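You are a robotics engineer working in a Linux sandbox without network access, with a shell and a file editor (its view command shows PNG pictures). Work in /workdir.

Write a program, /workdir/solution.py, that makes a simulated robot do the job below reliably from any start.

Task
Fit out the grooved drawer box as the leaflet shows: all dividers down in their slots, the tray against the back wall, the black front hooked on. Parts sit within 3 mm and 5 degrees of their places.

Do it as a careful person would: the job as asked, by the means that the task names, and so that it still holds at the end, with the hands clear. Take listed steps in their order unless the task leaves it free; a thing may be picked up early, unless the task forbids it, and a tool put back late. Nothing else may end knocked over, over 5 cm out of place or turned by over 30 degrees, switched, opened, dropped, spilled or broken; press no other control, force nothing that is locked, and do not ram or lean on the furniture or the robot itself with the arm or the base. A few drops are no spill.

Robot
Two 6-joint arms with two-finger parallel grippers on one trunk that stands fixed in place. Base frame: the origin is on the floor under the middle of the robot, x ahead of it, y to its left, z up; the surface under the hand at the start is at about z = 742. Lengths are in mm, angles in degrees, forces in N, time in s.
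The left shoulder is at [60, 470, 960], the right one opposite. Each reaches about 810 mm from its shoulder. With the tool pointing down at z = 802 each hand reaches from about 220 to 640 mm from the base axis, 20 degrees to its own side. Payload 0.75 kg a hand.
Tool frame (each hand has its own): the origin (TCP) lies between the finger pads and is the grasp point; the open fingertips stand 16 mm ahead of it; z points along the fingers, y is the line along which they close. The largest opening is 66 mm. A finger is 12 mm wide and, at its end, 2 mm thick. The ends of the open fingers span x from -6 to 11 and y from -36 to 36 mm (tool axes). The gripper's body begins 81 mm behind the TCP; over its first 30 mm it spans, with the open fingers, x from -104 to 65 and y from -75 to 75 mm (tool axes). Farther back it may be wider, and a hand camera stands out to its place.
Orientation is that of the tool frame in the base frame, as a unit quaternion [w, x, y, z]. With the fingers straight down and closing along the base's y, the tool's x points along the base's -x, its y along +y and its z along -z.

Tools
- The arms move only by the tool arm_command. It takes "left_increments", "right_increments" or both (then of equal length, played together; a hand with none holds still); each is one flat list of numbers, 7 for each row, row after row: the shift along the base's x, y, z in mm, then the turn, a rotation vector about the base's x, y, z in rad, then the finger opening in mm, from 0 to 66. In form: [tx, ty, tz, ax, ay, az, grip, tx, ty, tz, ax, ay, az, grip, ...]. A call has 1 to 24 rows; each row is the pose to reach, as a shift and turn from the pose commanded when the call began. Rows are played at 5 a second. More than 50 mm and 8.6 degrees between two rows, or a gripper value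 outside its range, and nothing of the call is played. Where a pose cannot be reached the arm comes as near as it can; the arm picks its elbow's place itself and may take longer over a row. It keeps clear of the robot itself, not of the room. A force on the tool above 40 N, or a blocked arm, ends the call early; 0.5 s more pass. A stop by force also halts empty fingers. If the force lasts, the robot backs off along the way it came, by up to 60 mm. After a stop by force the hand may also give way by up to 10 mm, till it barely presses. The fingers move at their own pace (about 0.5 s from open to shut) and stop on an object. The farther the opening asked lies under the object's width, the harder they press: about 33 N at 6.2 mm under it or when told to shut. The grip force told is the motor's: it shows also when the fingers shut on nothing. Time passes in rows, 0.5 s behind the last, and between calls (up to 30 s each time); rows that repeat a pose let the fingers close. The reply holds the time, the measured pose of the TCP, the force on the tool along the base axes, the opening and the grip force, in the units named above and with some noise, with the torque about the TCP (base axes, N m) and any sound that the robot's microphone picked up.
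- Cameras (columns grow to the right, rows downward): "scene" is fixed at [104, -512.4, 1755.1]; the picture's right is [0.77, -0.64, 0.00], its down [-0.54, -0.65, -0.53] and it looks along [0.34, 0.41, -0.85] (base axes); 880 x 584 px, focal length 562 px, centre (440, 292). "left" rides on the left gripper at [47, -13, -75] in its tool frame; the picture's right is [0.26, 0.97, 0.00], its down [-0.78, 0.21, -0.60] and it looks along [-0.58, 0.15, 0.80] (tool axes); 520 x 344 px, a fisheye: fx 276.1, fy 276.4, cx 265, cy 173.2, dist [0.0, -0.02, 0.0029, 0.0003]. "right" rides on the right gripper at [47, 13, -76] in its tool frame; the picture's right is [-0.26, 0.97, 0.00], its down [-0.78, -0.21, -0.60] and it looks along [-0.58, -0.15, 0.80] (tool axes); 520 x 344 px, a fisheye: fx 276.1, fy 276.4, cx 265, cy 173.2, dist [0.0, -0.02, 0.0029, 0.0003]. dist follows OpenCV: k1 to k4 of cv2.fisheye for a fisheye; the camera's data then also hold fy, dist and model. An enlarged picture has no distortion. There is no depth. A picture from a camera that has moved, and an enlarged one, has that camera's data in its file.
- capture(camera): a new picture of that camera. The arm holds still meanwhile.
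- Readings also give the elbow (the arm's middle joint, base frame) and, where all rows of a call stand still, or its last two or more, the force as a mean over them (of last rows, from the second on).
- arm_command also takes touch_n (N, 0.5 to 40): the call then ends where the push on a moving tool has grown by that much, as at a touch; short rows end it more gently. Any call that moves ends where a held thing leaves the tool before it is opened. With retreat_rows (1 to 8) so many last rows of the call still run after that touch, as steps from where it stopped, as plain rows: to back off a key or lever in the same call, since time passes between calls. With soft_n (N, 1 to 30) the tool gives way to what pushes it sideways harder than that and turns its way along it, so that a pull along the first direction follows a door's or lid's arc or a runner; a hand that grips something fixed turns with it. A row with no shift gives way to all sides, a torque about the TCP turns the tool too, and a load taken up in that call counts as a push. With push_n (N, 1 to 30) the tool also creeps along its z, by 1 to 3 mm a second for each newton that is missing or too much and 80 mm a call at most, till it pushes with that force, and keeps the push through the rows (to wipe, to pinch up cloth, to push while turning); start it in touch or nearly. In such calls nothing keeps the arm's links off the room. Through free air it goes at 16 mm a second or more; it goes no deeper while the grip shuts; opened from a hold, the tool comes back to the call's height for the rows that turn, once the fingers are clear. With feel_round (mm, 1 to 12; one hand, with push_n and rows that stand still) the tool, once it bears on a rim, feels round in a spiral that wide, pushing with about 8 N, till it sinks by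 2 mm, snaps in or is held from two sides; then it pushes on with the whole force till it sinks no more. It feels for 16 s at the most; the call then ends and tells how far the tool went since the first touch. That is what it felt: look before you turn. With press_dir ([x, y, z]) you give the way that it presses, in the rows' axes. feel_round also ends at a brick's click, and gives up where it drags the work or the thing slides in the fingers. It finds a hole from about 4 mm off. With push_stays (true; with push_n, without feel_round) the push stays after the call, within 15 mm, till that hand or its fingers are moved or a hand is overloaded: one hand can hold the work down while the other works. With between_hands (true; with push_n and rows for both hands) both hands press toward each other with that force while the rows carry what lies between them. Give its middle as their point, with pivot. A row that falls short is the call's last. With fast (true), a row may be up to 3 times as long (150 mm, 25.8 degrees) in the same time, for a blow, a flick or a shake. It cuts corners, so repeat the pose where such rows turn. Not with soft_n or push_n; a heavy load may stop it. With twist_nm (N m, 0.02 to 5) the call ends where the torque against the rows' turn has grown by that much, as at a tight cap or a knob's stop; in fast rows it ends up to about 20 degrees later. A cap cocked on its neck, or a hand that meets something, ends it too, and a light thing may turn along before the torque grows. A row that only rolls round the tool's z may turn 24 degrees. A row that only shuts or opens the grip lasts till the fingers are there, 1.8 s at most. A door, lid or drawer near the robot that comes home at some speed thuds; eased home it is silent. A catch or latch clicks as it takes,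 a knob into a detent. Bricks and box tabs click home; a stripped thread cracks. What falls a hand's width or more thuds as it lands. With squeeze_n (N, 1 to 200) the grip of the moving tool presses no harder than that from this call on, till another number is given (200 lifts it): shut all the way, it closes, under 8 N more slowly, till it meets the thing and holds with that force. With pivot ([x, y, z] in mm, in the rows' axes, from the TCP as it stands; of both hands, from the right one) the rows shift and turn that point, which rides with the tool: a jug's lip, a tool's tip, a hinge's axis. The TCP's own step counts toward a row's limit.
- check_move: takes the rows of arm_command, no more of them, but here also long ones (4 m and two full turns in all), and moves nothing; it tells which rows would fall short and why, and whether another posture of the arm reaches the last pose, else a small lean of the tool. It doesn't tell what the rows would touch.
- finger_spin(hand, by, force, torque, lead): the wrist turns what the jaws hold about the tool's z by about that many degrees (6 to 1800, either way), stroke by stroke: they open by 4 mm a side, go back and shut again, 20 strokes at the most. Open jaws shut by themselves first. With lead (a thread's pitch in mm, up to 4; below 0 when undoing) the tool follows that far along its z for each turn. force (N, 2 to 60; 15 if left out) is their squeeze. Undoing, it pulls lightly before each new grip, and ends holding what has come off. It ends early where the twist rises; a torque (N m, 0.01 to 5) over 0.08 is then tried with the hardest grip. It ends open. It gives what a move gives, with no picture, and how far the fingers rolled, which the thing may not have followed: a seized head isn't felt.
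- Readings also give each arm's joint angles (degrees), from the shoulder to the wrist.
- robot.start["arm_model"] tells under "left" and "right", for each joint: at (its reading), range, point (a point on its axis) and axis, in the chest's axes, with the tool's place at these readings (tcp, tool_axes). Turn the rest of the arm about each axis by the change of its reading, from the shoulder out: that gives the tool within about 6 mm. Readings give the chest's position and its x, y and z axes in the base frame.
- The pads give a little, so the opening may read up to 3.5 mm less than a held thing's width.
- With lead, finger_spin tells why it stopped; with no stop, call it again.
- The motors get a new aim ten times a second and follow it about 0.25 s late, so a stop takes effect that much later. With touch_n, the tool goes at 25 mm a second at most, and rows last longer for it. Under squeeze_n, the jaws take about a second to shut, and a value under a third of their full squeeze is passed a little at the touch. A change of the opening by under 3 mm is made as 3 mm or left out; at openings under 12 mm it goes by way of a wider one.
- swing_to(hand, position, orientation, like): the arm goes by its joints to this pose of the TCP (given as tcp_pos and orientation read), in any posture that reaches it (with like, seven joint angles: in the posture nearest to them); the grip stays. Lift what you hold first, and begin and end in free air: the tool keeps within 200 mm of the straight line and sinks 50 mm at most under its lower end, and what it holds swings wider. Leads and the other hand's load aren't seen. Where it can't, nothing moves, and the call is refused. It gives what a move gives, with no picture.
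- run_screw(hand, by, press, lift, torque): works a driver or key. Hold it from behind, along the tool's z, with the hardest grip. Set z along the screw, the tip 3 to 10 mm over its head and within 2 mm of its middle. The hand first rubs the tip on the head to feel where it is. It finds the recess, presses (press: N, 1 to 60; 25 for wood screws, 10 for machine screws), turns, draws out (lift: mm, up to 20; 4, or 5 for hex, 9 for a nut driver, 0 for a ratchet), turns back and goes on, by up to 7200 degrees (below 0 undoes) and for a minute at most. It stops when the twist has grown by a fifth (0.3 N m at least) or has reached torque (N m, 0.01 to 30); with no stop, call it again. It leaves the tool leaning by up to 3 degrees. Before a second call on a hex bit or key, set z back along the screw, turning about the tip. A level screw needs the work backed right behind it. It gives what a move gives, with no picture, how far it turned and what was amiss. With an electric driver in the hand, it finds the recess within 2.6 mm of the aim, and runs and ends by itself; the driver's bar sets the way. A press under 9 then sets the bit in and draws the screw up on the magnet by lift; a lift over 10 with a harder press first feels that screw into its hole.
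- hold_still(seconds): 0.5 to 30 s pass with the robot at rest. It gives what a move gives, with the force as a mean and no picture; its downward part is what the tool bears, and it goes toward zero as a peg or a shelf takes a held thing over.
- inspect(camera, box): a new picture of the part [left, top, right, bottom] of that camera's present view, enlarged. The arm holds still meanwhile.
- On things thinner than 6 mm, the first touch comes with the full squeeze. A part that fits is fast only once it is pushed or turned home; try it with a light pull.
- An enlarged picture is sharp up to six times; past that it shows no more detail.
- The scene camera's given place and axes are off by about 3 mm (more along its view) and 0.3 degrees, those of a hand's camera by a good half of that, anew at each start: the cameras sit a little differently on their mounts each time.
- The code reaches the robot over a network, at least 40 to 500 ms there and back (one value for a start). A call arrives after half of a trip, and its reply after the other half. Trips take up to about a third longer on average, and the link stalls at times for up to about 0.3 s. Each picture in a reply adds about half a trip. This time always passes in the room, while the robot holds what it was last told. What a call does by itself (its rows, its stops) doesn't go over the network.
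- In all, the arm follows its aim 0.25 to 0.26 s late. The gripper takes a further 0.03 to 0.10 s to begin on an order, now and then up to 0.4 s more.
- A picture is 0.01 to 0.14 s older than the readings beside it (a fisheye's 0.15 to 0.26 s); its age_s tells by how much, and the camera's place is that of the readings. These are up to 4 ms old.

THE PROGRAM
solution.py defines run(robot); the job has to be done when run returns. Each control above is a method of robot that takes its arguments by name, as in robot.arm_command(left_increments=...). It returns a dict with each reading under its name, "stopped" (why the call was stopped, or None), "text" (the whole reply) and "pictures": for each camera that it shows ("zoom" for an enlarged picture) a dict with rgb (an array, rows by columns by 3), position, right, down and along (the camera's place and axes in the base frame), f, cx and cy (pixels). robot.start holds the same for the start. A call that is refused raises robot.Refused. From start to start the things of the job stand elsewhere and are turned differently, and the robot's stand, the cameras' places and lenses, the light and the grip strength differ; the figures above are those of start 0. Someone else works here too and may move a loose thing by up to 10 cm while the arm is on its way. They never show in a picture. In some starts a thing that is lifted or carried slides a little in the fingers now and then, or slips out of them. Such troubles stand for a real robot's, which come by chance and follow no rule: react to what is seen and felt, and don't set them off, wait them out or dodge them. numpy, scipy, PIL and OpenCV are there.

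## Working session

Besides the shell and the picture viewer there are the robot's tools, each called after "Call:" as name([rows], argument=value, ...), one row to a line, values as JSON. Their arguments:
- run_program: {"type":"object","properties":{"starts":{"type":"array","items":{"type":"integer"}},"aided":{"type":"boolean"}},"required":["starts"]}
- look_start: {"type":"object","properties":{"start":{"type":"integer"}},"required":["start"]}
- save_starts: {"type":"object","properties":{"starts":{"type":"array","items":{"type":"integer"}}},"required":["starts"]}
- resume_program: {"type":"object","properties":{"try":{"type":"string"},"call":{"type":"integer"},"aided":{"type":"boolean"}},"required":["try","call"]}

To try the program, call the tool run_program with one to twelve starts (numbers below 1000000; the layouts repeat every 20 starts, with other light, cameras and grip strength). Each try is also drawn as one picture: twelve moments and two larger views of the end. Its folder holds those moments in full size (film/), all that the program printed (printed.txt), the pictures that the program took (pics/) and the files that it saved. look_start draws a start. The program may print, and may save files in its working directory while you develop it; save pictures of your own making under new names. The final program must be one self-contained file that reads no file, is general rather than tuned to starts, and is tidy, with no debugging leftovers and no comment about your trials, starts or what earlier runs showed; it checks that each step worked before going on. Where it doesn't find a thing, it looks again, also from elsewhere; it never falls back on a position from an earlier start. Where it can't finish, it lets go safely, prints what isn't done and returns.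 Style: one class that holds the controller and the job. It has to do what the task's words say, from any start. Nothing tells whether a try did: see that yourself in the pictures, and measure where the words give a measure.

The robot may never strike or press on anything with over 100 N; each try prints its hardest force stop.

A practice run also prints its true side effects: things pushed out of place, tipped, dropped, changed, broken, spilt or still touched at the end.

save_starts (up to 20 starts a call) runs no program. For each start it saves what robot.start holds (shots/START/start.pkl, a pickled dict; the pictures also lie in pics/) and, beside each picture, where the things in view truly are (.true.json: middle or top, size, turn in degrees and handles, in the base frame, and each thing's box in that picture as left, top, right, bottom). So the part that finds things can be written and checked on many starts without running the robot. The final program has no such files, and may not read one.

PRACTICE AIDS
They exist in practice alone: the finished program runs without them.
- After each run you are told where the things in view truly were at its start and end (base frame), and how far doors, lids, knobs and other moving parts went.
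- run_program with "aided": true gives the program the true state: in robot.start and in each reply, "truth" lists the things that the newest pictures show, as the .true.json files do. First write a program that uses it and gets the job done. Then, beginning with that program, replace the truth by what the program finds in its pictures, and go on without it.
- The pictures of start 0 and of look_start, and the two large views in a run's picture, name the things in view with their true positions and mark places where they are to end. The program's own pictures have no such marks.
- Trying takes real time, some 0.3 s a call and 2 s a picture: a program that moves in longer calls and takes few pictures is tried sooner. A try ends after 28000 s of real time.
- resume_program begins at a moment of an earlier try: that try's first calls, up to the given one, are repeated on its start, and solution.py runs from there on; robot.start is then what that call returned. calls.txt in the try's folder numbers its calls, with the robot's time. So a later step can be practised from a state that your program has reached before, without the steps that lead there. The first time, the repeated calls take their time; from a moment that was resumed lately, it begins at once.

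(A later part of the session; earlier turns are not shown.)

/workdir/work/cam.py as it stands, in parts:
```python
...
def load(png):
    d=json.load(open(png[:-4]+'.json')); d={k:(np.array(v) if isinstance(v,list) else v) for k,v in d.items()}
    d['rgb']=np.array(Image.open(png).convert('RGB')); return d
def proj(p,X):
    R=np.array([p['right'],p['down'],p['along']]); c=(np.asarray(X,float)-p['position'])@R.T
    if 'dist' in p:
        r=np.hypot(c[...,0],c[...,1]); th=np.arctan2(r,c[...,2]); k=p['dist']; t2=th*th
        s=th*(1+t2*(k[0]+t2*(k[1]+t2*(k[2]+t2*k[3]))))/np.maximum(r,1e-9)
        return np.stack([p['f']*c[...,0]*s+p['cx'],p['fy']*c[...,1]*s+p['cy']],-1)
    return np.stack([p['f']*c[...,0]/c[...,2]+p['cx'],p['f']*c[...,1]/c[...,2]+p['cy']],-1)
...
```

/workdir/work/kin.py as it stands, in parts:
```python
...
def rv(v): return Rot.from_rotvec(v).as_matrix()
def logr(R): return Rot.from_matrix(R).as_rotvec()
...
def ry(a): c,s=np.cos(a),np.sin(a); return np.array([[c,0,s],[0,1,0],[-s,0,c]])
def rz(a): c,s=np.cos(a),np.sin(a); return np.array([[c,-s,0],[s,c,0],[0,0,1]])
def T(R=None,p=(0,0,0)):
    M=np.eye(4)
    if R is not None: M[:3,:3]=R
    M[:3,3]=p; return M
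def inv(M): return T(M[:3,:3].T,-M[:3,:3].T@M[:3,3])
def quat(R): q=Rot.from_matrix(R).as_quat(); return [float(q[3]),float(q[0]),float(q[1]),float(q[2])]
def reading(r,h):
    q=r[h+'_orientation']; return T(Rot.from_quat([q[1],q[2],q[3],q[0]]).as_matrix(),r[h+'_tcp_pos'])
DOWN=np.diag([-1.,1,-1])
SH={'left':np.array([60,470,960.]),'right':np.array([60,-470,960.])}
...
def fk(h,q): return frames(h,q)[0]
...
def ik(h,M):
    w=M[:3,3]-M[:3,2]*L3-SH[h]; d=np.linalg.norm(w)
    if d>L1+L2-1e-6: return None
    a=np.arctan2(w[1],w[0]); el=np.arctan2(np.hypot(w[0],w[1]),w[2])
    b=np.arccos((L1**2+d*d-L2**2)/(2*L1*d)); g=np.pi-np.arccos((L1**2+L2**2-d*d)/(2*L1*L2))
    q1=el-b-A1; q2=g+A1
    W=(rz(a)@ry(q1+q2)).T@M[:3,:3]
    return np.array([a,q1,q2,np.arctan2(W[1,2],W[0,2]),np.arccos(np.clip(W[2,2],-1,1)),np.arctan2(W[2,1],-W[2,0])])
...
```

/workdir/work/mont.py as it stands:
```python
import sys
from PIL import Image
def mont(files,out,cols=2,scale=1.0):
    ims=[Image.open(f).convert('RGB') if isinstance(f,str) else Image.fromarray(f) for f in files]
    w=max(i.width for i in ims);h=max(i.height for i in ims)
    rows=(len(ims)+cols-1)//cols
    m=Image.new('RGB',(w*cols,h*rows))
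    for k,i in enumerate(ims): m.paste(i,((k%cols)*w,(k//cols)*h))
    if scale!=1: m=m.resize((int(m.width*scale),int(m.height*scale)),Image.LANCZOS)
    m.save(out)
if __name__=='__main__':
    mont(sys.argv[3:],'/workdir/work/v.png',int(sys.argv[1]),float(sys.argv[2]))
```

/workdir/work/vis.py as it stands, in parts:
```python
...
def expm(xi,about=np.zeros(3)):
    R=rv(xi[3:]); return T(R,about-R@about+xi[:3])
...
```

```bash
cd /workdir/work; cat > exp.py <<'EOF'
import pickle, numpy as np
from kin import *
from vis import expm, apply
from cam import proj
from scipy.optimize import least_squares
def true_of(h,x,M): return expm(x[6:12],np.array([430,0,850.]))@fk(h,ik(h,M)+x[:6])
def calib(s):
    X={}
    for h in SH:
        D=[x for x in pickle.load(open(f'/workdir/work/cal{s}.pkl','rb')) if x[0]==h and x[5]>.3]
        Ms=[reading(x[2],h) for x in D]; Ts=[x[4]@inv(x[3])@M for x,M in zip(D,Ms)]
        def f(x):
            o=[]
            for M,t in zip(Ms,Ts):
                p=true_of(h,x,M)@T(None,x[12:15]); o+=list((t-p)[:3,3])+list(logr(t[:3,:3]@p[:3,:3].T)/.004)
            return np.r_[o,x/np.array([.03]*6+[8]*3+[.01]*3+[2]*3)]
        X[h]=least_squares(f,np.zeros(15)).x
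    return X
class Bot:
    def __init__(s,robot,X):
        s.r=robot; s.X=X; s.last=robot.start; s.cmd={}; s.grip={h:66 for h in SH}; s.log=[]
        for h in SH:
            M=reading(s.last,h); s.last=robot.swing_to(hand=h,position=list(M[:3,3]),orientation=quat(M[:3,:3])); s.cmd[h]=M
        s.scene=robot.start['pictures']['scene']
    def want(s,h,M):
        x=s.X[h]; q=ik(h,inv(expm(x[6:12],np.array([430,0,850.])))@M); return fk(h,q-x[:6])
    def now(s,h): return true_of(h,s.X[h],reading(s.last,h))
    def play(s,paths,**kw):
        n=len(next(iter(paths.values())))
        for a in range(0,n,24):
            inc={}
            for h,p in paths.items():
                c=s.cmd[h]; inc[h+'_increments']=[float(v) for M in p[a:a+24] for v in [*(M-c)[:3,3],*logr(M[:3,:3]@c[:3,:3].T),s.grip[h]]]; s.cmd[h]=p[a:a+24][-1]
            s.last=s.r.arm_command(**inc,**kw)
            if s.last['stopped']: print('stopped',s.last['stopped'])
    def go(s,h,M,step=30,joint=False,raw=False,**kw):
        M=M if raw else s.want(h,M); c=s.cmd[h]
        if joint:
            a,b=ik(h,c),ik(h,M); n=int(max(np.abs(b-a).max()/.05,np.linalg.norm((M-c)[:3,3])/25))+1
            return s.play({h:[fk(h,a+(b-a)*k/n) for k in range(1,n+1)]},**kw)
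        d=logr(M[:3,:3]@c[:3,:3].T); n=int(max(np.linalg.norm((M-c)[:3,3])/step,np.linalg.norm(d)/.12))+1
        s.play({h:[T(rv(d*k/n)@c[:3,:3],c[:3,3]+(M-c)[:3,3]*k/n) for k in range(1,n+1)]},**kw)
    def fix(s,h,M,n=2):
        for i in range(n):
            W=s.want(h,M); s.go(h,fk(h,ik(h,s.cmd[h])+ik(h,W)-ik(h,reading(s.last,h))),raw=True)
    def jaws(s,h,o,**kw): s.grip[h]=o; s.play({h:[s.cmd[h]]*4},**kw)
    def show(s,h,tag=''):
        l=s.last; print(tag,h[0],s.now(h)[:3,3].round(1),'cmd-read',(s.cmd[h]-reading(l,h))[:3,3].round(1),'F',l[h+'_ft_force'],l[h+'_ft_torque'],'open',l[h+'_opening'],l[h+'_grip_force'])
    def zoom(s,X,half,tag=''):
        p=s.scene; u=proj(p,X); hh=half*p['f']/np.linalg.norm(X-p['position'])
        r=s.r.inspect(camera='scene',box=[int(u[0]-hh),int(u[1]-hh*.66),int(u[0]+hh),int(u[1]+hh*.66)])
        s.log.append((tag,{h:s.now(h) for h in SH},s.last,r['pictures']['zoom'])); return r
if __name__=='__main__':
    for s in (3,16): pickle.dump(calib(s),open(f'X{s}.pkl','wb'))
EOF
python3 exp.py; cat > ../solution.py <<'EOF'
import numpy as np, pickle, sys
sys.path.insert(0,'/workdir/work')
from exp import *
def run(robot):
    b=Bot(robot,pickle.load(open('/workdir/work/X3.pkl','rb')))
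    up=lambda M,d:T(None,[0,0,d])@M
    b.go('right',T(rz(1.3)@DOWN,[130,-200,1000]),joint=True)
    L=T(rz(np.radians(9)),[493,236,790])
    for s,th in ((-60,-0.35),):
        G=L@T(ry(th)@DOWN,[s,0,-5]); b.grip['left']=24
        b.go('left',up(G,70),joint=True); b.go('left',up(G,25)); b.fix('left',up(G,25)); b.go('left',up(b.cmd['left'],-25),8,raw=True); b.show('left','at')
        b.jaws('left',0); b.show('left','shut'); b.zoom(L[:3,3]+[0,0,40],230,'shut')
        c=b.cmd['left']; b.go('left',up(c,110),15,raw=True); b.show('left','up'); b.zoom(L[:3,3]+[0,0,140],230,'up')
        robot.capture(camera='left')
        b.last=robot.hold_still(seconds=10); b.zoom(L[:3,3]+[0,0,140],230,'up2')
        b.go('left',up(b.cmd['left'],-85),15,raw=True); b.fix('left',up(G,25)); b.go('left',up(b.cmd['left'],-25),5,raw=True); b.show('left','down'); b.jaws('left',24)
        b.go('left',up(G,120))
    # box drag
    B=T(rz(np.radians(-173.4)),[491,-2,827])
    Gs={'left':T(rz(np.pi)@DOWN,[110,-116,-5]),'right':T(rz(np.pi)@DOWN,[110,116,-5])}
    for h in SH:
        G=B@Gs[h]; b.grip[h]=44; b.go(h,up(G,90),joint=True); b.go(h,up(G,30)); b.fix(h,up(G,30)); b.go(h,up(b.cmd[h],-30),10,raw=True); b.jaws(h,0); b.show(h,'pinch')
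    b.zoom(B[:3,3],300,'pinched')
    off={h:(b.cmd[h]-b.want(h,B@Gs[h]))[:3,3] for h in SH}
    for d,yaw in (([-40,0,0],0),([-70,0,0],0),([-70,-20,0],-15),([-70,-20,0],-35)):
        N=T(rz(np.radians(-173.4+yaw)),np.array([491,-2,827])+d)
        dd=logr(N[:3,:3]@B[:3,:3].T)
        path=[T(rv(dd*k/8)@B[:3,:3],B[:3,3]+(N-B)[:3,3]*k/8) for k in range(1,9)]
        b.play({h:[T(None,off[h])@b.want(h,P@Gs[h]) for P in path] for h in SH}); B=N
        for h in SH: b.show(h,'drag'); print('   want',(B@Gs[h])[:3,3].round(1))
        r=b.zoom(B[:3,3],300,'drag'); print([ (t['centre'],t['yaw'],t['tilt']) for t in r['truth'] if 'box' in t['name']])
    for h in SH: b.jaws(h,44); b.go(h,up(b.cmd[h],120),raw=True)
    pickle.dump(b.log,open('log.pkl','wb'))
EOF
```

```text
(no output)
```

Call:
run_program(starts=[3], aided=true)

```text
start 3: the program ran to its end; ended at 77 s after 46 calls; force stops 0; side effects: none; picture: runs/007_start3/film.png
truly, at the start (base frame, mm): grooved drawer box middle [491.0, -2.0, 784.0], turned -173.0 degrees; long divider middle [493.0, 236.0, 769.0], turned 9.0 degrees; cross divider middle [481.0, 320.0, 769.0], turned 9.0 degrees; short divider middle [468.0, 403.0, 769.0], turned 9.0 degrees; long divider middle [487.0, 278.0, 769.0], turned 9.0 degrees; cross divider middle [474.0, 361.0, 769.0], turned 9.0 degrees; short divider middle [462.0, 444.0, 769.0], turned 9.0 degrees; top tray middle [558.0, -384.0, 755.0], turned -93.0 degrees; tray divider middle [354.0, -406.0, 761.0], turned -6.0 degrees; tray divider middle [349.0, -450.0, 761.0], turned -6.0 degrees; hook-on drawer front middle [457.0, -274.0, 805.0], turned -90.0 degrees; divider holder middle [477.0, 340.0, 751.0], turned -81.0 degrees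; front holder middle [457.0, -275.0, 754.0], turned -90.0 degrees
truly, at the end (base frame, mm): grooved drawer box middle [425.0, -22.0, 784.0], turned 155.0 degrees; long divider middle [497.0, 234.0, 783.0], turned 9.0 degrees; cross divider middle [479.0, 322.0, 769.0], turned 8.0 degrees; short divider middle [468.0, 405.0, 769.0], turned 8.0 degrees; long divider middle [485.0, 280.0, 769.0], turned 8.0 degrees; cross divider middle [474.0, 363.0, 769.0], turned 8.0 degrees; short divider middle [462.0, 446.0, 769.0], turned 8.0 degrees; top tray middle [558.0, -384.0, 755.0], turned -93.0 degrees; tray divider middle [354.0, -406.0, 761.0], turned -6.0 degrees; tray divider middle [349.0, -450.0, 761.0], turned -6.0 degrees; hook-on drawer front middle [457.0, -274.0, 805.0], turned -90.0 degrees; divider holder middle [476.0, 343.0, 751.0], turned -82.0 degrees; front holder middle [457.0, -275.0, 754.0], turned -90.0 degrees; small holder middle [351.0, -428.0, 747.0], turned -96.0 degrees
at l [433.7 228.1 786.9] cmd-read [ 0.7 -1.6  1.8] F [0.6, -1.4, 4.9] [0.17, 0.19, 0.17] open 24.6 0.0
shut l [433.9 228.3 785.2] cmd-read [ 0.5 -1.7  3.5] F [-0.8, 1.0, 5.1] [-0.17, 0.04, -0.04] open 5.3 22.8
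up l [427.7 230.1 877.9] cmd-read [ 6.3 -4.3 20.6] F [0.3, 0.0, -8.0] [-0.18, -0.16, -0.12] open 5.3 22.9
down l [438.3 225.2 796. ] cmd-read [-2.6  0.3 -9.2] F [-8.3, 7.4, 22.7] [0.21, 0.27, 0.17] open 5.7 23.3
pinch l [370.9  99.8 825.3] cmd-read [-1.  -4.7  3.8] F [0.9, 0.3, 8.8] [0.48, 0.22, 0.0] open 11.8 22.7
pinch r [ 395.3 -132.   821.3] cmd-read [1.5 2.8 4.1] F [-1.4, -1.4, 7.5] [-0.19, 0.01, 0.07] open 11.8 23.3
drag l [338.8  99.2 820.1] cmd-read [-8.9 -4.1  9. ] F [12.7, -11.1, 0.2] [-0.14, 0.03, -0.17] open 12.0 22.7
   want [328.4 100.6 822. ]
drag r [ 360.3 -132.4  815.2] cmd-read [-3.5  3.2 10.1] F [9.5, 9.4, 0.1] [0.28, -0.07, 0.02] open 12.0 23.3
   want [ 355.1 -129.9  822. ]
[([463.0, -4.0, 784.0], -174.0, 0)]
drag l [303.8  99.8 817.5] cmd-read [-3.9 -4.7 11.6] F [10.9, -12.6, 0.3] [-0.05, 0.01, -0.02] open 12.0 22.7
   want [298.4 100.6 822. ]
drag r [ 326.6 -131.6  813.2] cmd-read [ 0.3  2.2 12. ] F [8.9, 9.8, -0.5] [0.25, 0.2, 0.0] open 11.9 22.9
   want [ 325.1 -129.9  822. ]
[([430.0, -3.0, 785.0], -174.0, 0)]
drag l [323.3 107.8 819.7] cmd-read [ 7.3 -4.6  9.4] F [-8.6, 11.4, 1.1] [-0.4, -0.03, 0.29] open 12.1 23.2
   want [329.1 108.8 822. ]
drag r [ 296.8 -122.7  813.1] cmd-read [ 0.2  2.6 12.2] F [8.8, 10.3, -1.3] [0.3, -0.14, 0.28] open 12.0 22.6
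   want [ 295.2 -120.7  822. ]
[([426.0, -18.0, 785.0], 175.0, 0)]
drag l [372.8 130.6 820.5] cmd-read [ 8.1 -3.8  8.6] F [-9.9, 9.3, 1.2] [-0.32, -0.08, 0.31] open 12.4 23.4
   want [379.4 132.4 822. ]
drag r [269.9 -77.8 817.2] cmd-read [1.1 6.7 8.2] F [-2.9, -7.2, 0.2] [0.04, -0.01, 0.33] open 12.3 22.5
   want [269.1 -71.7 822. ]
[([426.0, -22.0, 787.0], 155.0, 1)]
```

```bash
cd /workdir; d=$(ls -d runs/*_start3|tail -1); cat $d/printed.txt; cd $d/pics; python3 /workdir/work/mont.py 2 0.9 $(ls *zoom.png | sed -n '1p;2p;3p;8p')
```

```text
at l [433.7 228.1 786.9] cmd-read [ 0.7 -1.6  1.8] F [0.6, -1.4, 4.9] [0.17, 0.19, 0.17] open 24.6 0.0
shut l [433.9 228.3 785.2] cmd-read [ 0.5 -1.7  3.5] F [-0.8, 1.0, 5.1] [-0.17, 0.04, -0.04] open 5.3 22.8
up l [427.7 230.1 877.9] cmd-read [ 6.3 -4.3 20.6] F [0.3, 0.0, -8.0] [-0.18, -0.16, -0.12] open 5.3 22.9
down l [438.3 225.2 796. ] cmd-read [-2.6  0.3 -9.2] F [-8.3, 7.4, 22.7] [0.21, 0.27, 0.17] open 5.7 23.3
pinch l [370.9  99.8 825.3] cmd-read [-1.  -4.7  3.8] F [0.9, 0.3, 8.8] [0.48, 0.22, 0.0] open 11.8 22.7
pinch r [ 395.3 -132.   821.3] cmd-read [1.5 2.8 4.1] F [-1.4, -1.4, 7.5] [-0.19, 0.01, 0.07] open 11.8 23.3
drag l [338.8  99.2 820.1] cmd-read [-8.9 -4.1  9. ] F [12.7, -11.1, 0.2] [-0.14, 0.03, -0.17] open 12.0 22.7
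   want [328.4 100.6 822. ]
drag r [ 360.3 -132.4  815.2] cmd-read [-3.5  3.2 10.1] F [9.5, 9.4, 0.1] [0.28, -0.07, 0.02] open 12.0 23.3
   want [ 355.1 -129.9  822. ]
[([463.0, -4.0, 784.0], -174.0, 0)]
drag l [303.8  99.8 817.5] cmd-read [-3.9 -4.7 11.6] F [10.9, -12.6, 0.3] [-0.05, 0.01, -0.02] open 12.0 22.7
   want [298.4 100.6 822. ]
drag r [ 326.6 -131.6  813.2] cmd-read [ 0.3  2.2 12. ] F [8.9, 9.8, -0.5] [0.25, 0.2, 0.0] open 11.9 22.9
   want [ 325.1 -129.9  822. ]
[([430.0, -3.0, 785.0], -174.0, 0)]
drag l [323.3 107.8 819.7] cmd-read [ 7.3 -4.6  9.4] F [-8.6, 11.4, 1.1] [-0.4, -0.03, 0.29] open 12.1 23.2
   want [329.1 108.8 822. ]
drag r [ 296.8 -122.7  813.1] cmd-read [ 0.2  2.6 12.2] F [8.8, 10.3, -1.3] [0.3, -0.14, 0.28] open 12.0 22.6
   want [ 295.2 -120.7  822. ]
[([426.0, -18.0, 785.0], 175.0, 0)]
drag l [372.8 130.6 820.5] cmd-read [ 8.1 -3.8  8.6] F [-9.9, 9.3, 1.2] [-0.32, -0.08, 0.31] open 12.4 23.4
   want [379.4 132.4 822. ]
drag r [269.9 -77.8 817.2] cmd-read [1.1 6.7 8.2] F [-2.9, -7.2, 0.2] [0.04, -0.01, 0.33] open 12.3 22.5
   want [269.1 -71.7 822. ]
[([426.0, -22.0, 787.0], 155.0, 1)]
```

View /workdir/work/v.png

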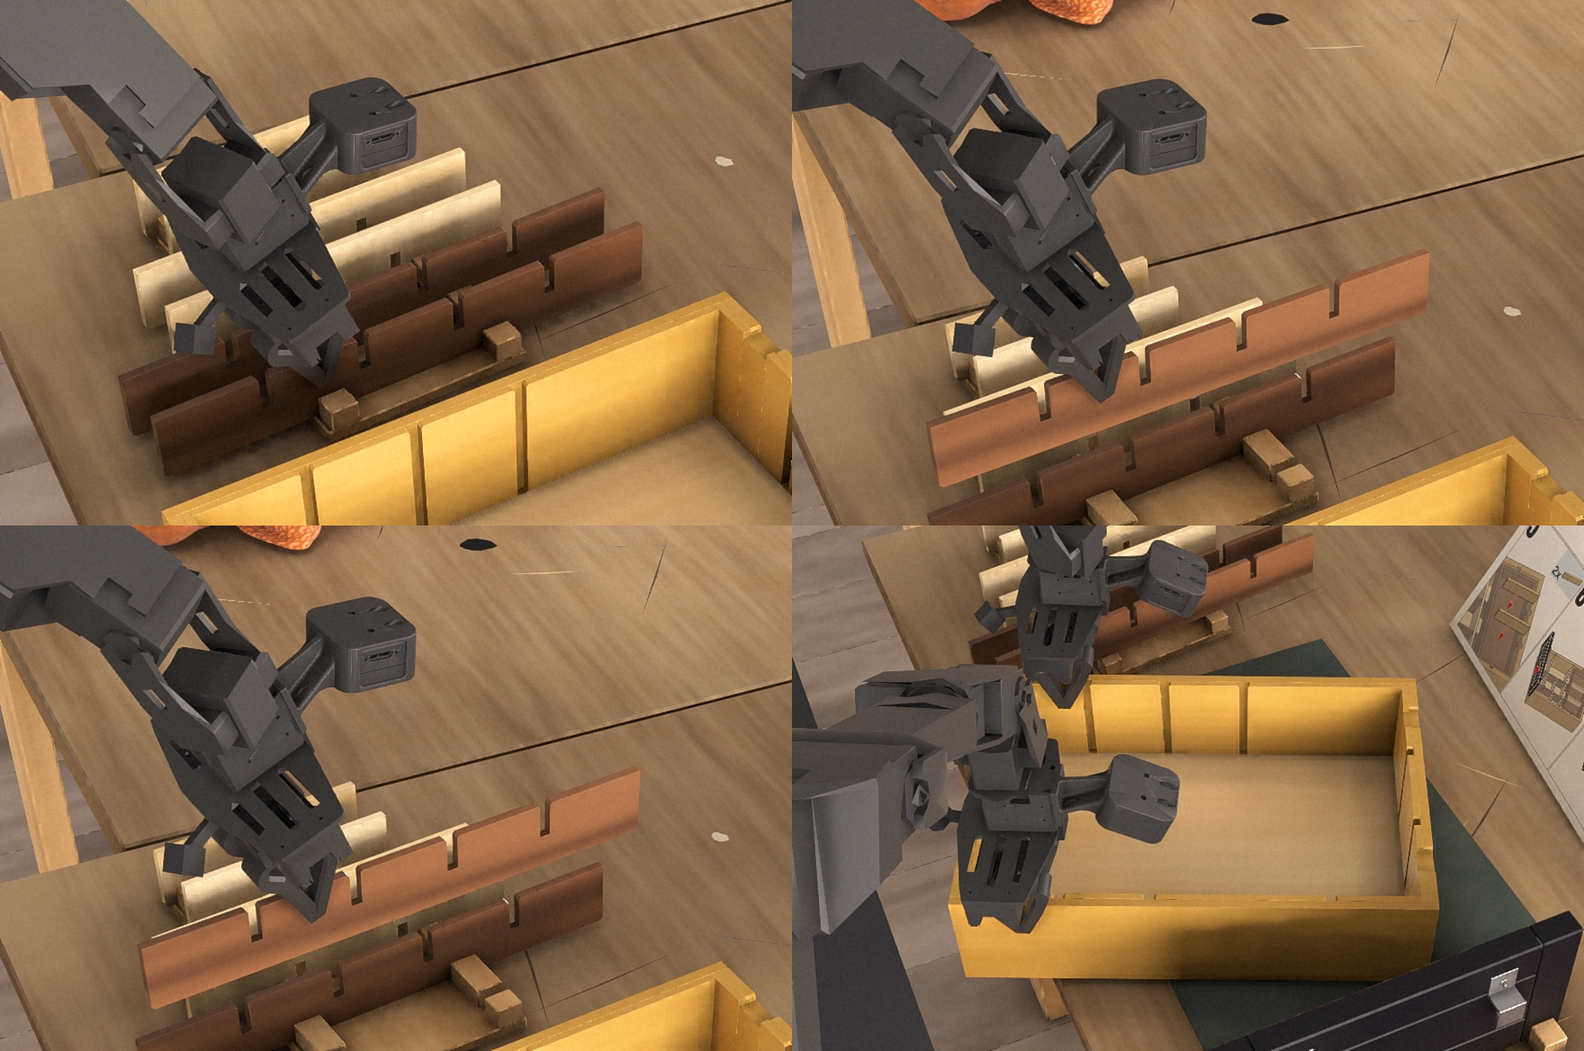

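```bash
cd /workdir; cat > solution.py <<'EOF'
import numpy as np, pickle, sys
sys.path.insert(0,'/workdir/work')
from exp import *
def run(robot):
    b=Bot(robot,{h:np.zeros(15) for h in SH}); log=[]
    b.go('right',T(rz(0.3)@ry(-.2)@DOWN,[480,-250,930]),joint=True)
    b.go('left',T(rz(-0.3)@ry(-.2)@DOWN,[420,50,900]),joint=True)
    q0={h:ik(h,b.cmd[h]) for h in SH}
    def step(d,tag,rows=1):
        b.play({h:[fk(h,q0[h]+np.radians(d))]*rows for h in SH}); log.append((tag,d,q0,b.last))
    z=np.zeros(6)
    for i in range(8): b.last=robot.hold_still(seconds=0.5); log.append(('hold',z,q0,b.last))
    for i in range(8): step(z,'still')
    seq=list(range(1,9))+list(range(7,-9,-1))+list(range(-7,5))
    for js in ([0,3],[1,5],[2],[4]):
        for k in seq:
            d=z.copy(); d[js]=k*np.array([.1,.2,.15,.12,.12,.12])[js]; step(d,str(js))
        step(z,'z')
    pickle.dump(log,open('log.pkl','wb'))
EOF
```

```text
(no output)
```

Call:
run_program(starts=[3,16], aided=true)

```text
start 3: the program ran to its end; ended at 162 s after 168 calls; force stops 0; side effects: none; picture: runs/008_start3/film.png
truly, at the start (base frame, mm): grooved drawer box middle [491.0, -2.0, 784.0], turned -173.0 degrees; long divider middle [493.0, 236.0, 769.0], turned 9.0 degrees; cross divider middle [481.0, 320.0, 769.0], turned 9.0 degrees; short divider middle [468.0, 403.0, 769.0], turned 9.0 degrees; long divider middle [487.0, 278.0, 769.0], turned 9.0 degrees; cross divider middle [474.0, 361.0, 769.0], turned 9.0 degrees; short divider middle [462.0, 444.0, 769.0], turned 9.0 degrees; top tray middle [558.0, -384.0, 755.0], turned -93.0 degrees; tray divider middle [354.0, -406.0, 761.0], turned -6.0 degrees; tray divider middle [349.0, -450.0,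 761.0], turned -6.0 degrees; hook-on drawer front middle [457.0, -274.0, 805.0], turned -90.0 degrees; divider holder middle [477.0, 340.0, 751.0], turned -81.0 degrees; front holder middle [457.0, -275.0, 754.0], turned -90.0 degrees
truly, at the end (base frame, mm): grooved drawer box middle [491.0, -2.0, 784.0], turned -173.0 degrees; long divider middle [493.0, 236.0, 769.0], turned 9.0 degrees; cross divider middle [481.0, 320.0, 769.0], turned 9.0 degrees; short divider middle [468.0, 403.0, 769.0], turned 9.0 degrees; long divider middle [487.0, 278.0, 769.0], turned 9.0 degrees; cross divider middle [474.0, 361.0, 769.0], turned 9.0 degrees; short divider middle [462.0, 444.0, 769.0], turned 9.0 degrees; top tray middle [558.0, -384.0, 755.0], turned -93.0 degrees; tray divider middle [354.0, -406.0, 761.0], turned -6.0 degrees; tray divider middle [349.0, -450.0, 761.0], turned -6.0 degrees; hook-on drawer front middle [457.0, -274.0, 805.0], turned -90.0 degrees; front holder middle [457.0, -275.0, 754.0], turned -90.0 degrees; small holder middle [351.0, -428.0, 747.0], turned -96.0 degrees; divider holder middle [477.0, 340.0, 751.0], turned -81.0 degrees; drawer leaflet middle [818.0, -72.0, 873.0], turned -98.0 degrees; spare hinge pack middle [470.0, -635.0, 750.0], turned -10.0 degrees

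start 16: the program ran to its end; ended at 202 s after 168 calls; force stops 0; side effects: none; picture: runs/008_start16/film.png
truly, at the start (base frame, mm): grooved drawer box middle [495.0, 11.0, 784.0], turned 170.0 degrees; long divider middle [497.0, 261.0, 769.0], turned -7.0 degrees; cross divider middle [507.0, 344.0, 769.0], turned -7.0 degrees; short divider middle [518.0, 428.0, 769.0], turned -7.0 degrees; long divider middle [502.0, 303.0, 769.0], turned -7.0 degrees; cross divider middle [513.0, 386.0, 769.0], turned -7.0 degrees; short divider middle [523.0, 469.0, 769.0], turned -7.0 degrees; top tray middle [625.0, -431.0, 755.0], turned -95.0 degrees; tray divider middle [409.0, -417.0, 761.0], turned 33.0 degrees; tray divider middle [433.0, -454.0, 761.0], turned 33.0 degrees; hook-on drawer front middle [429.0, -294.0, 805.0], turned -92.0 degrees; divider holder middle [510.0, 365.0, 751.0], turned -97.0 degrees; front holder middle [429.0, -295.0, 754.0], turned -92.0 degrees; small holder middle [421.0, -436.0, 747.0], turned -57.0 degrees
truly, at the end (base frame, mm): grooved drawer box middle [495.0, 11.0, 784.0], turned 170.0 degrees; long divider middle [497.0, 261.0, 769.0], turned -7.0 degrees; cross divider middle [507.0, 344.0, 769.0], turned -7.0 degrees; short divider middle [518.0, 428.0, 769.0], turned -7.0 degrees; long divider middle [502.0, 303.0, 769.0], turned -7.0 degrees; cross divider middle [513.0, 386.0, 769.0], turned -7.0 degrees; short divider middle [523.0, 469.0, 769.0], turned -7.0 degrees; top tray middle [625.0, -431.0, 755.0], turned -95.0 degrees; tray divider middle [409.0, -417.0, 761.0], turned 33.0 degrees; tray divider middle [433.0, -454.0, 761.0], turned 33.0 degrees; hook-on drawer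 front middle [429.0, -294.0, 805.0], turned -92.0 degrees; front holder middle [429.0, -295.0, 754.0], turned -92.0 degrees; small holder middle [421.0, -436.0, 747.0], turned -57.0 degrees; divider holder middle [510.0, 365.0, 751.0], turned -97.0 degrees; drawer leaflet middle [818.0, 107.0, 873.0], turned -84.0 degrees; spare hinge pack middle [470.0, -635.0, 750.0], turned -10.0 degrees
```

```bash
cd /workdir/work; python3 -c "import matplotlib; print(matplotlib.__version__)"; cat > plot.py <<'EOF'
import numpy as np, cv2
COL=[(255,0,0),(0,150,0),(0,0,255),(200,0,200),(0,170,170),(200,140,0),(0,0,0)]
def plot(series,w=780,h=300,yr=None,title='',xr=None,dots=False):
    im=np.full((h,w,3),255,np.uint8)
    xs=np.concatenate([s[0] for s in series]); ys=np.concatenate([s[1] for s in series])
    xr=xr or (xs.min(),xs.max()); yr=yr or (ys.min(),ys.max())
    f=lambda x,y:np.stack([35+(x-xr[0])/(xr[1]-xr[0])*(w-45),h-15-(y-yr[0])/(yr[1]-yr[0])*(h-30)],-1)
    st=10**np.floor(np.log10((yr[1]-yr[0])/2)); st*= 1 if (yr[1]-yr[0])/st<10 else 2
    for y in np.arange(np.ceil(yr[0]/st)*st,yr[1]+1e-9,st):
        v=int(f(xr[0],y)[1]); cv2.line(im,(35,v),(w,v),(220,220,220)); cv2.putText(im,'%.2g'%(round(y,6)),(2,v+4),0,.35,(0,0,0))
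    for s in series:
        p=np.rint(f(np.asarray(s[0],float),np.asarray(s[1],float))).astype(np.int32)
        if dots: [cv2.circle(im,tuple(map(int,q)),2,COL[s[2]],-1) for q in p]
        else: cv2.polylines(im,[p],False,COL[s[2]],1,cv2.LINE_AA)
    cv2.putText(im,title+'  x:%.3g..%.3g'%xr,(40,12),0,.4,(0,0,0)); return im
EOF
cat > a2.py <<'EOF'
import pickle
from kin import *; from plot import plot; from mont import mont
np.set_printoptions(suppress=True,linewidth=220,precision=3)
ims=[]
for s in (3,16):
  log=pickle.load(open(f'../runs/008_start{s}/log.pkl','rb'))
  for h in SH:
    q=np.array([np.degrees(ik(h,reading(r,h))-q0[h]) for t,d,q0,r in log]); d=np.array([x[1] for x in log])
    P=np.array([r[h+'_tcp_pos'] for t,_,_,r in log]); JA=np.array([r[h+'_joint angles'] for t,_,_,r in log])[:,[0,1,3,4,5,6]]
    sg=np.array([-1,1,1,-1,1,-1]) if h=='left' else np.ones(6); ja=JA*sg-np.degrees(log[0][2][h])
    print(s,h,'hold sd q',q[2:8].std(0),'pos',P[2:8].std(0),'ja',ja[2:8].std(0),'| still',q[8:16].std(0),P[8:16].std(0)); print('    ik-ja',(q-ja).mean(0),(q-ja).std(0))
    x=np.arange(len(q))
    ims.append(plot([(x,ja[:,j],j) for j in range(6)]+[(x,d[:,j],6) for j in range(6)],title=f'{s} {h}',w=800,h=480,yr=(-1.7,2.6)))
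mont(ims,'v.png',2)
EOF
python3 a2.py
```

```text
3 left hold sd q [0.019 0.032 0.079 0.046 0.047 0.032] pos [0.16  0.298 0.141] ja [0.    0.047 0.069 0.05  0.    0.   ] | still [0.015 0.027 0.013 0.001 0.022 0.013] [0.145 0.048 0.203]
    ik-ja [-0.02  -0.019  0.028  0.039 -0.046 -0.07 ] [0.028 0.045 0.078 0.054 0.081 0.068]
3 right hold sd q [0.007 0.045 0.036 0.019 0.041 0.016] pos [0.047 0.05  0.241] ja [0.    0.05  0.037 0.047 0.    0.   ] | still [0.005 0.052 0.03  0.016 0.042 0.012] [0.06  0.043 0.36 ]
    ik-ja [ 0.003 -0.01   0.018 -0.022 -0.038  0.066] [0.04  0.039 0.059 0.063 0.076 0.077]
16 left hold sd q [0.009 0.063 0.11  0.042 0.048 0.023] pos [0.302 0.241 0.05 ] ja [0.   0.   0.05 0.   0.   0.  ] | still [0.009 0.039 0.084 0.088 0.09  0.01 ] [0.203 0.187 0.071]
    ik-ja [ 0.001 -0.011  0.024  0.027 -0.043 -0.068] [0.031 0.058 0.099 0.062 0.098 0.062]
16 right hold sd q [0.006 0.058 0.059 0.024 0.055 0.016] pos [0.069 0.082 0.216] ja [0.    0.047 0.037 0.047 0.037 0.   ] | still [0.012 0.04  0.041 0.022 0.052 0.014] [0.087 0.078 0.173]
    ik-ja [ 0.004 -0.019  0.021 -0.007 -0.048  0.042] [0.039 0.044 0.061 0.059 0.067 0.072]Traceback (most recent call last):
  File "<string>", line 1, in <module>
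    import matplotlib; print(matplotlib.__version__)
    ^^^^^^^^^^^^^^^^^
ModuleNotFoundError: No module named 'matplotlib'
```

View /workdir/work/v.png

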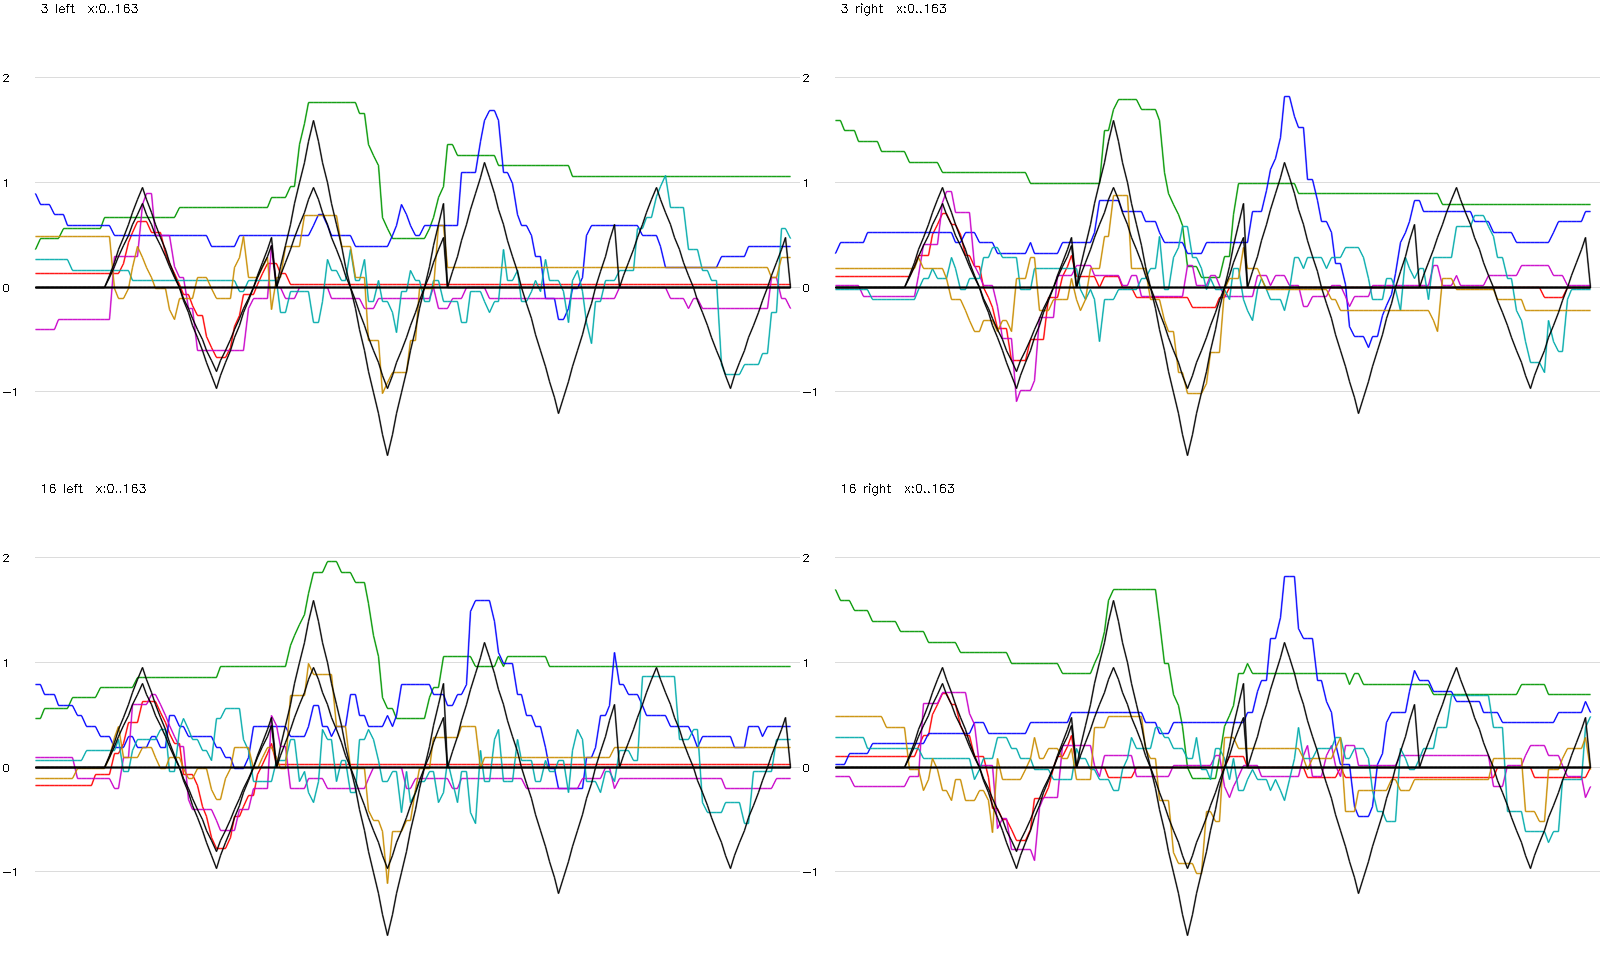

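```bash
cd /workdir; ls; ls work; cat work/kin.py; cat work/cam.py
```

```text
pics
runs
shots
solution.py
start0
work
X16.pkl
X3.pkl
__pycache__
a1.py
a2.py
c1.py
c2.py
cal16.pkl
cal3.pkl
cam.py
exp.py
g1.py
g2.py
g3.py
g4.py
g5.py
kin.py
m0.png
m1.png
m2.png
m3.png
m4.png
mont.py
plot.py
reach.py
v.png
v16.png
v3.png
vis.py
import numpy as np
from scipy.spatial.transform import Rotation as Rot
def rv(v): return Rot.from_rotvec(v).as_matrix()
def logr(R): return Rot.from_matrix(R).as_rotvec()
def rx(a): c,s=np.cos(a),np.sin(a); return np.array([[1,0,0],[0,c,-s],[0,s,c]])
def ry(a): c,s=np.cos(a),np.sin(a); return np.array([[c,0,s],[0,1,0],[-s,0,c]])
def rz(a): c,s=np.cos(a),np.sin(a); return np.array([[c,-s,0],[s,c,0],[0,0,1]])
def T(R=None,p=(0,0,0)):
    M=np.eye(4)
    if R is not None: M[:3,:3]=R
    M[:3,3]=p; return M
def inv(M): return T(M[:3,:3].T,-M[:3,:3].T@M[:3,3])
def quat(R): q=Rot.from_matrix(R).as_quat(); return [float(q[3]),float(q[0]),float(q[1]),float(q[2])]
def reading(r,h):
    q=r[h+'_orientation']; return T(Rot.from_quat([q[1],q[2],q[3],q[0]]).as_matrix(),r[h+'_tcp_pos'])
DOWN=np.diag([-1.,1,-1])
SH={'left':np.array([60,470,960.]),'right':np.array([60,-470,960.])}
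L1=np.hypot(300,59.55); A1=np.arctan2(59.55,300); L2=300.; L3=199.8
def frames(h,q):
    R1=rz(q[0]); R2=R1@ry(q[1]); e=SH[h]+R2@np.array([59.55,0,300]); R3=R2@ry(q[2]); w=e+R3[:,2]*L2
    R4=R3@rz(q[3]); R5=R4@ry(q[4]); R6=R5@rz(q[5])
    ax=np.array([R1[:,2],R2[:,1],R3[:,1],R4[:,2],R5[:,1],R6[:,2]]); pt=np.array([SH[h],SH[h],e,w,w,w])
    return T(R6,w+R6[:,2]*L3),ax,pt
def fk(h,q): return frames(h,q)[0]
def jac(h,q):
    M,ax,pt=frames(h,q); return np.vstack([np.cross(ax,M[:3,3]-pt).T,ax.T])
def ik(h,M):
    w=M[:3,3]-M[:3,2]*L3-SH[h]; d=np.linalg.norm(w)
    if d>L1+L2-1e-6: return None
    a=np.arctan2(w[1],w[0]); el=np.arctan2(np.hypot(w[0],w[1]),w[2])
    b=np.arccos((L1**2+d*d-L2**2)/(2*L1*d)); g=np.pi-np.arccos((L1**2+L2**2-d*d)/(2*L1*L2))
    q1=el-b-A1; q2=g+A1
    W=(rz(a)@ry(q1+q2)).T@M[:3,:3]
    return np.array([a,q1,q2,np.arctan2(W[1,2],W[0,2]),np.arccos(np.clip(W[2,2],-1,1)),np.arctan2(W[2,1],-W[2,0])])
if __name__=='__main__':
    import pickle
    for s in (0,1,15):
        d=pickle.load(open(f'/workdir/shots/{s}/start.pkl','rb'))
        for h in SH: print(np.degrees(ik(h,reading(d,h))).round(2),d['arm_model'][h]['at'])
import numpy as np, cv2, json
from PIL import Image
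def load(png):
    d=json.load(open(png[:-4]+'.json')); d={k:(np.array(v) if isinstance(v,list) else v) for k,v in d.items()}
    d['rgb']=np.array(Image.open(png).convert('RGB')); return d
def proj(p,X):
    R=np.array([p['right'],p['down'],p['along']]); c=(np.asarray(X,float)-p['position'])@R.T
    if 'dist' in p:
        r=np.hypot(c[...,0],c[...,1]); th=np.arctan2(r,c[...,2]); k=p['dist']; t2=th*th
        s=th*(1+t2*(k[0]+t2*(k[1]+t2*(k[2]+t2*k[3]))))/np.maximum(r,1e-9)
        return np.stack([p['f']*c[...,0]*s+p['cx'],p['fy']*c[...,1]*s+p['cy']],-1)
    return np.stack([p['f']*c[...,0]/c[...,2]+p['cx'],p['f']*c[...,1]/c[...,2]+p['cy']],-1)
def rect(p,o,ex,ey,xr,yr,res):
    xs=np.arange(xr[0],xr[1],res); ys=np.arange(yr[1],yr[0],-res)
    X=np.asarray(o)+xs[None,:,None]*np.asarray(ex)+ys[:,None,None]*np.asarray(ey)
    uv=proj(p,X).astype(np.float32)-0.5
    return cv2.remap(p['rgb'],uv[...,0],uv[...,1],cv2.INTER_CUBIC)
def grid(im,xr,yr,res,step=10):
    im=im.copy()
    for x in np.arange(np.ceil(xr[0]/step)*step,xr[1],step):
        u=int(round((x-xr[0])/res)); cv2.line(im,(u,0),(u,6),(0,255,255),1); cv2.putText(im,str(int(x)),(u-8,17),0,0.33,(0,255,255),1)
    for y in np.arange(np.ceil(yr[0]/step)*step,yr[1],step):
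        v=int(round((yr[1]-y)/res)); cv2.line(im,(0,v),(6,v),(0,255,255),1); cv2.putText(im,str(int(y)),(8,v+4),0,0.33,(0,255,255),1)
    return im
```

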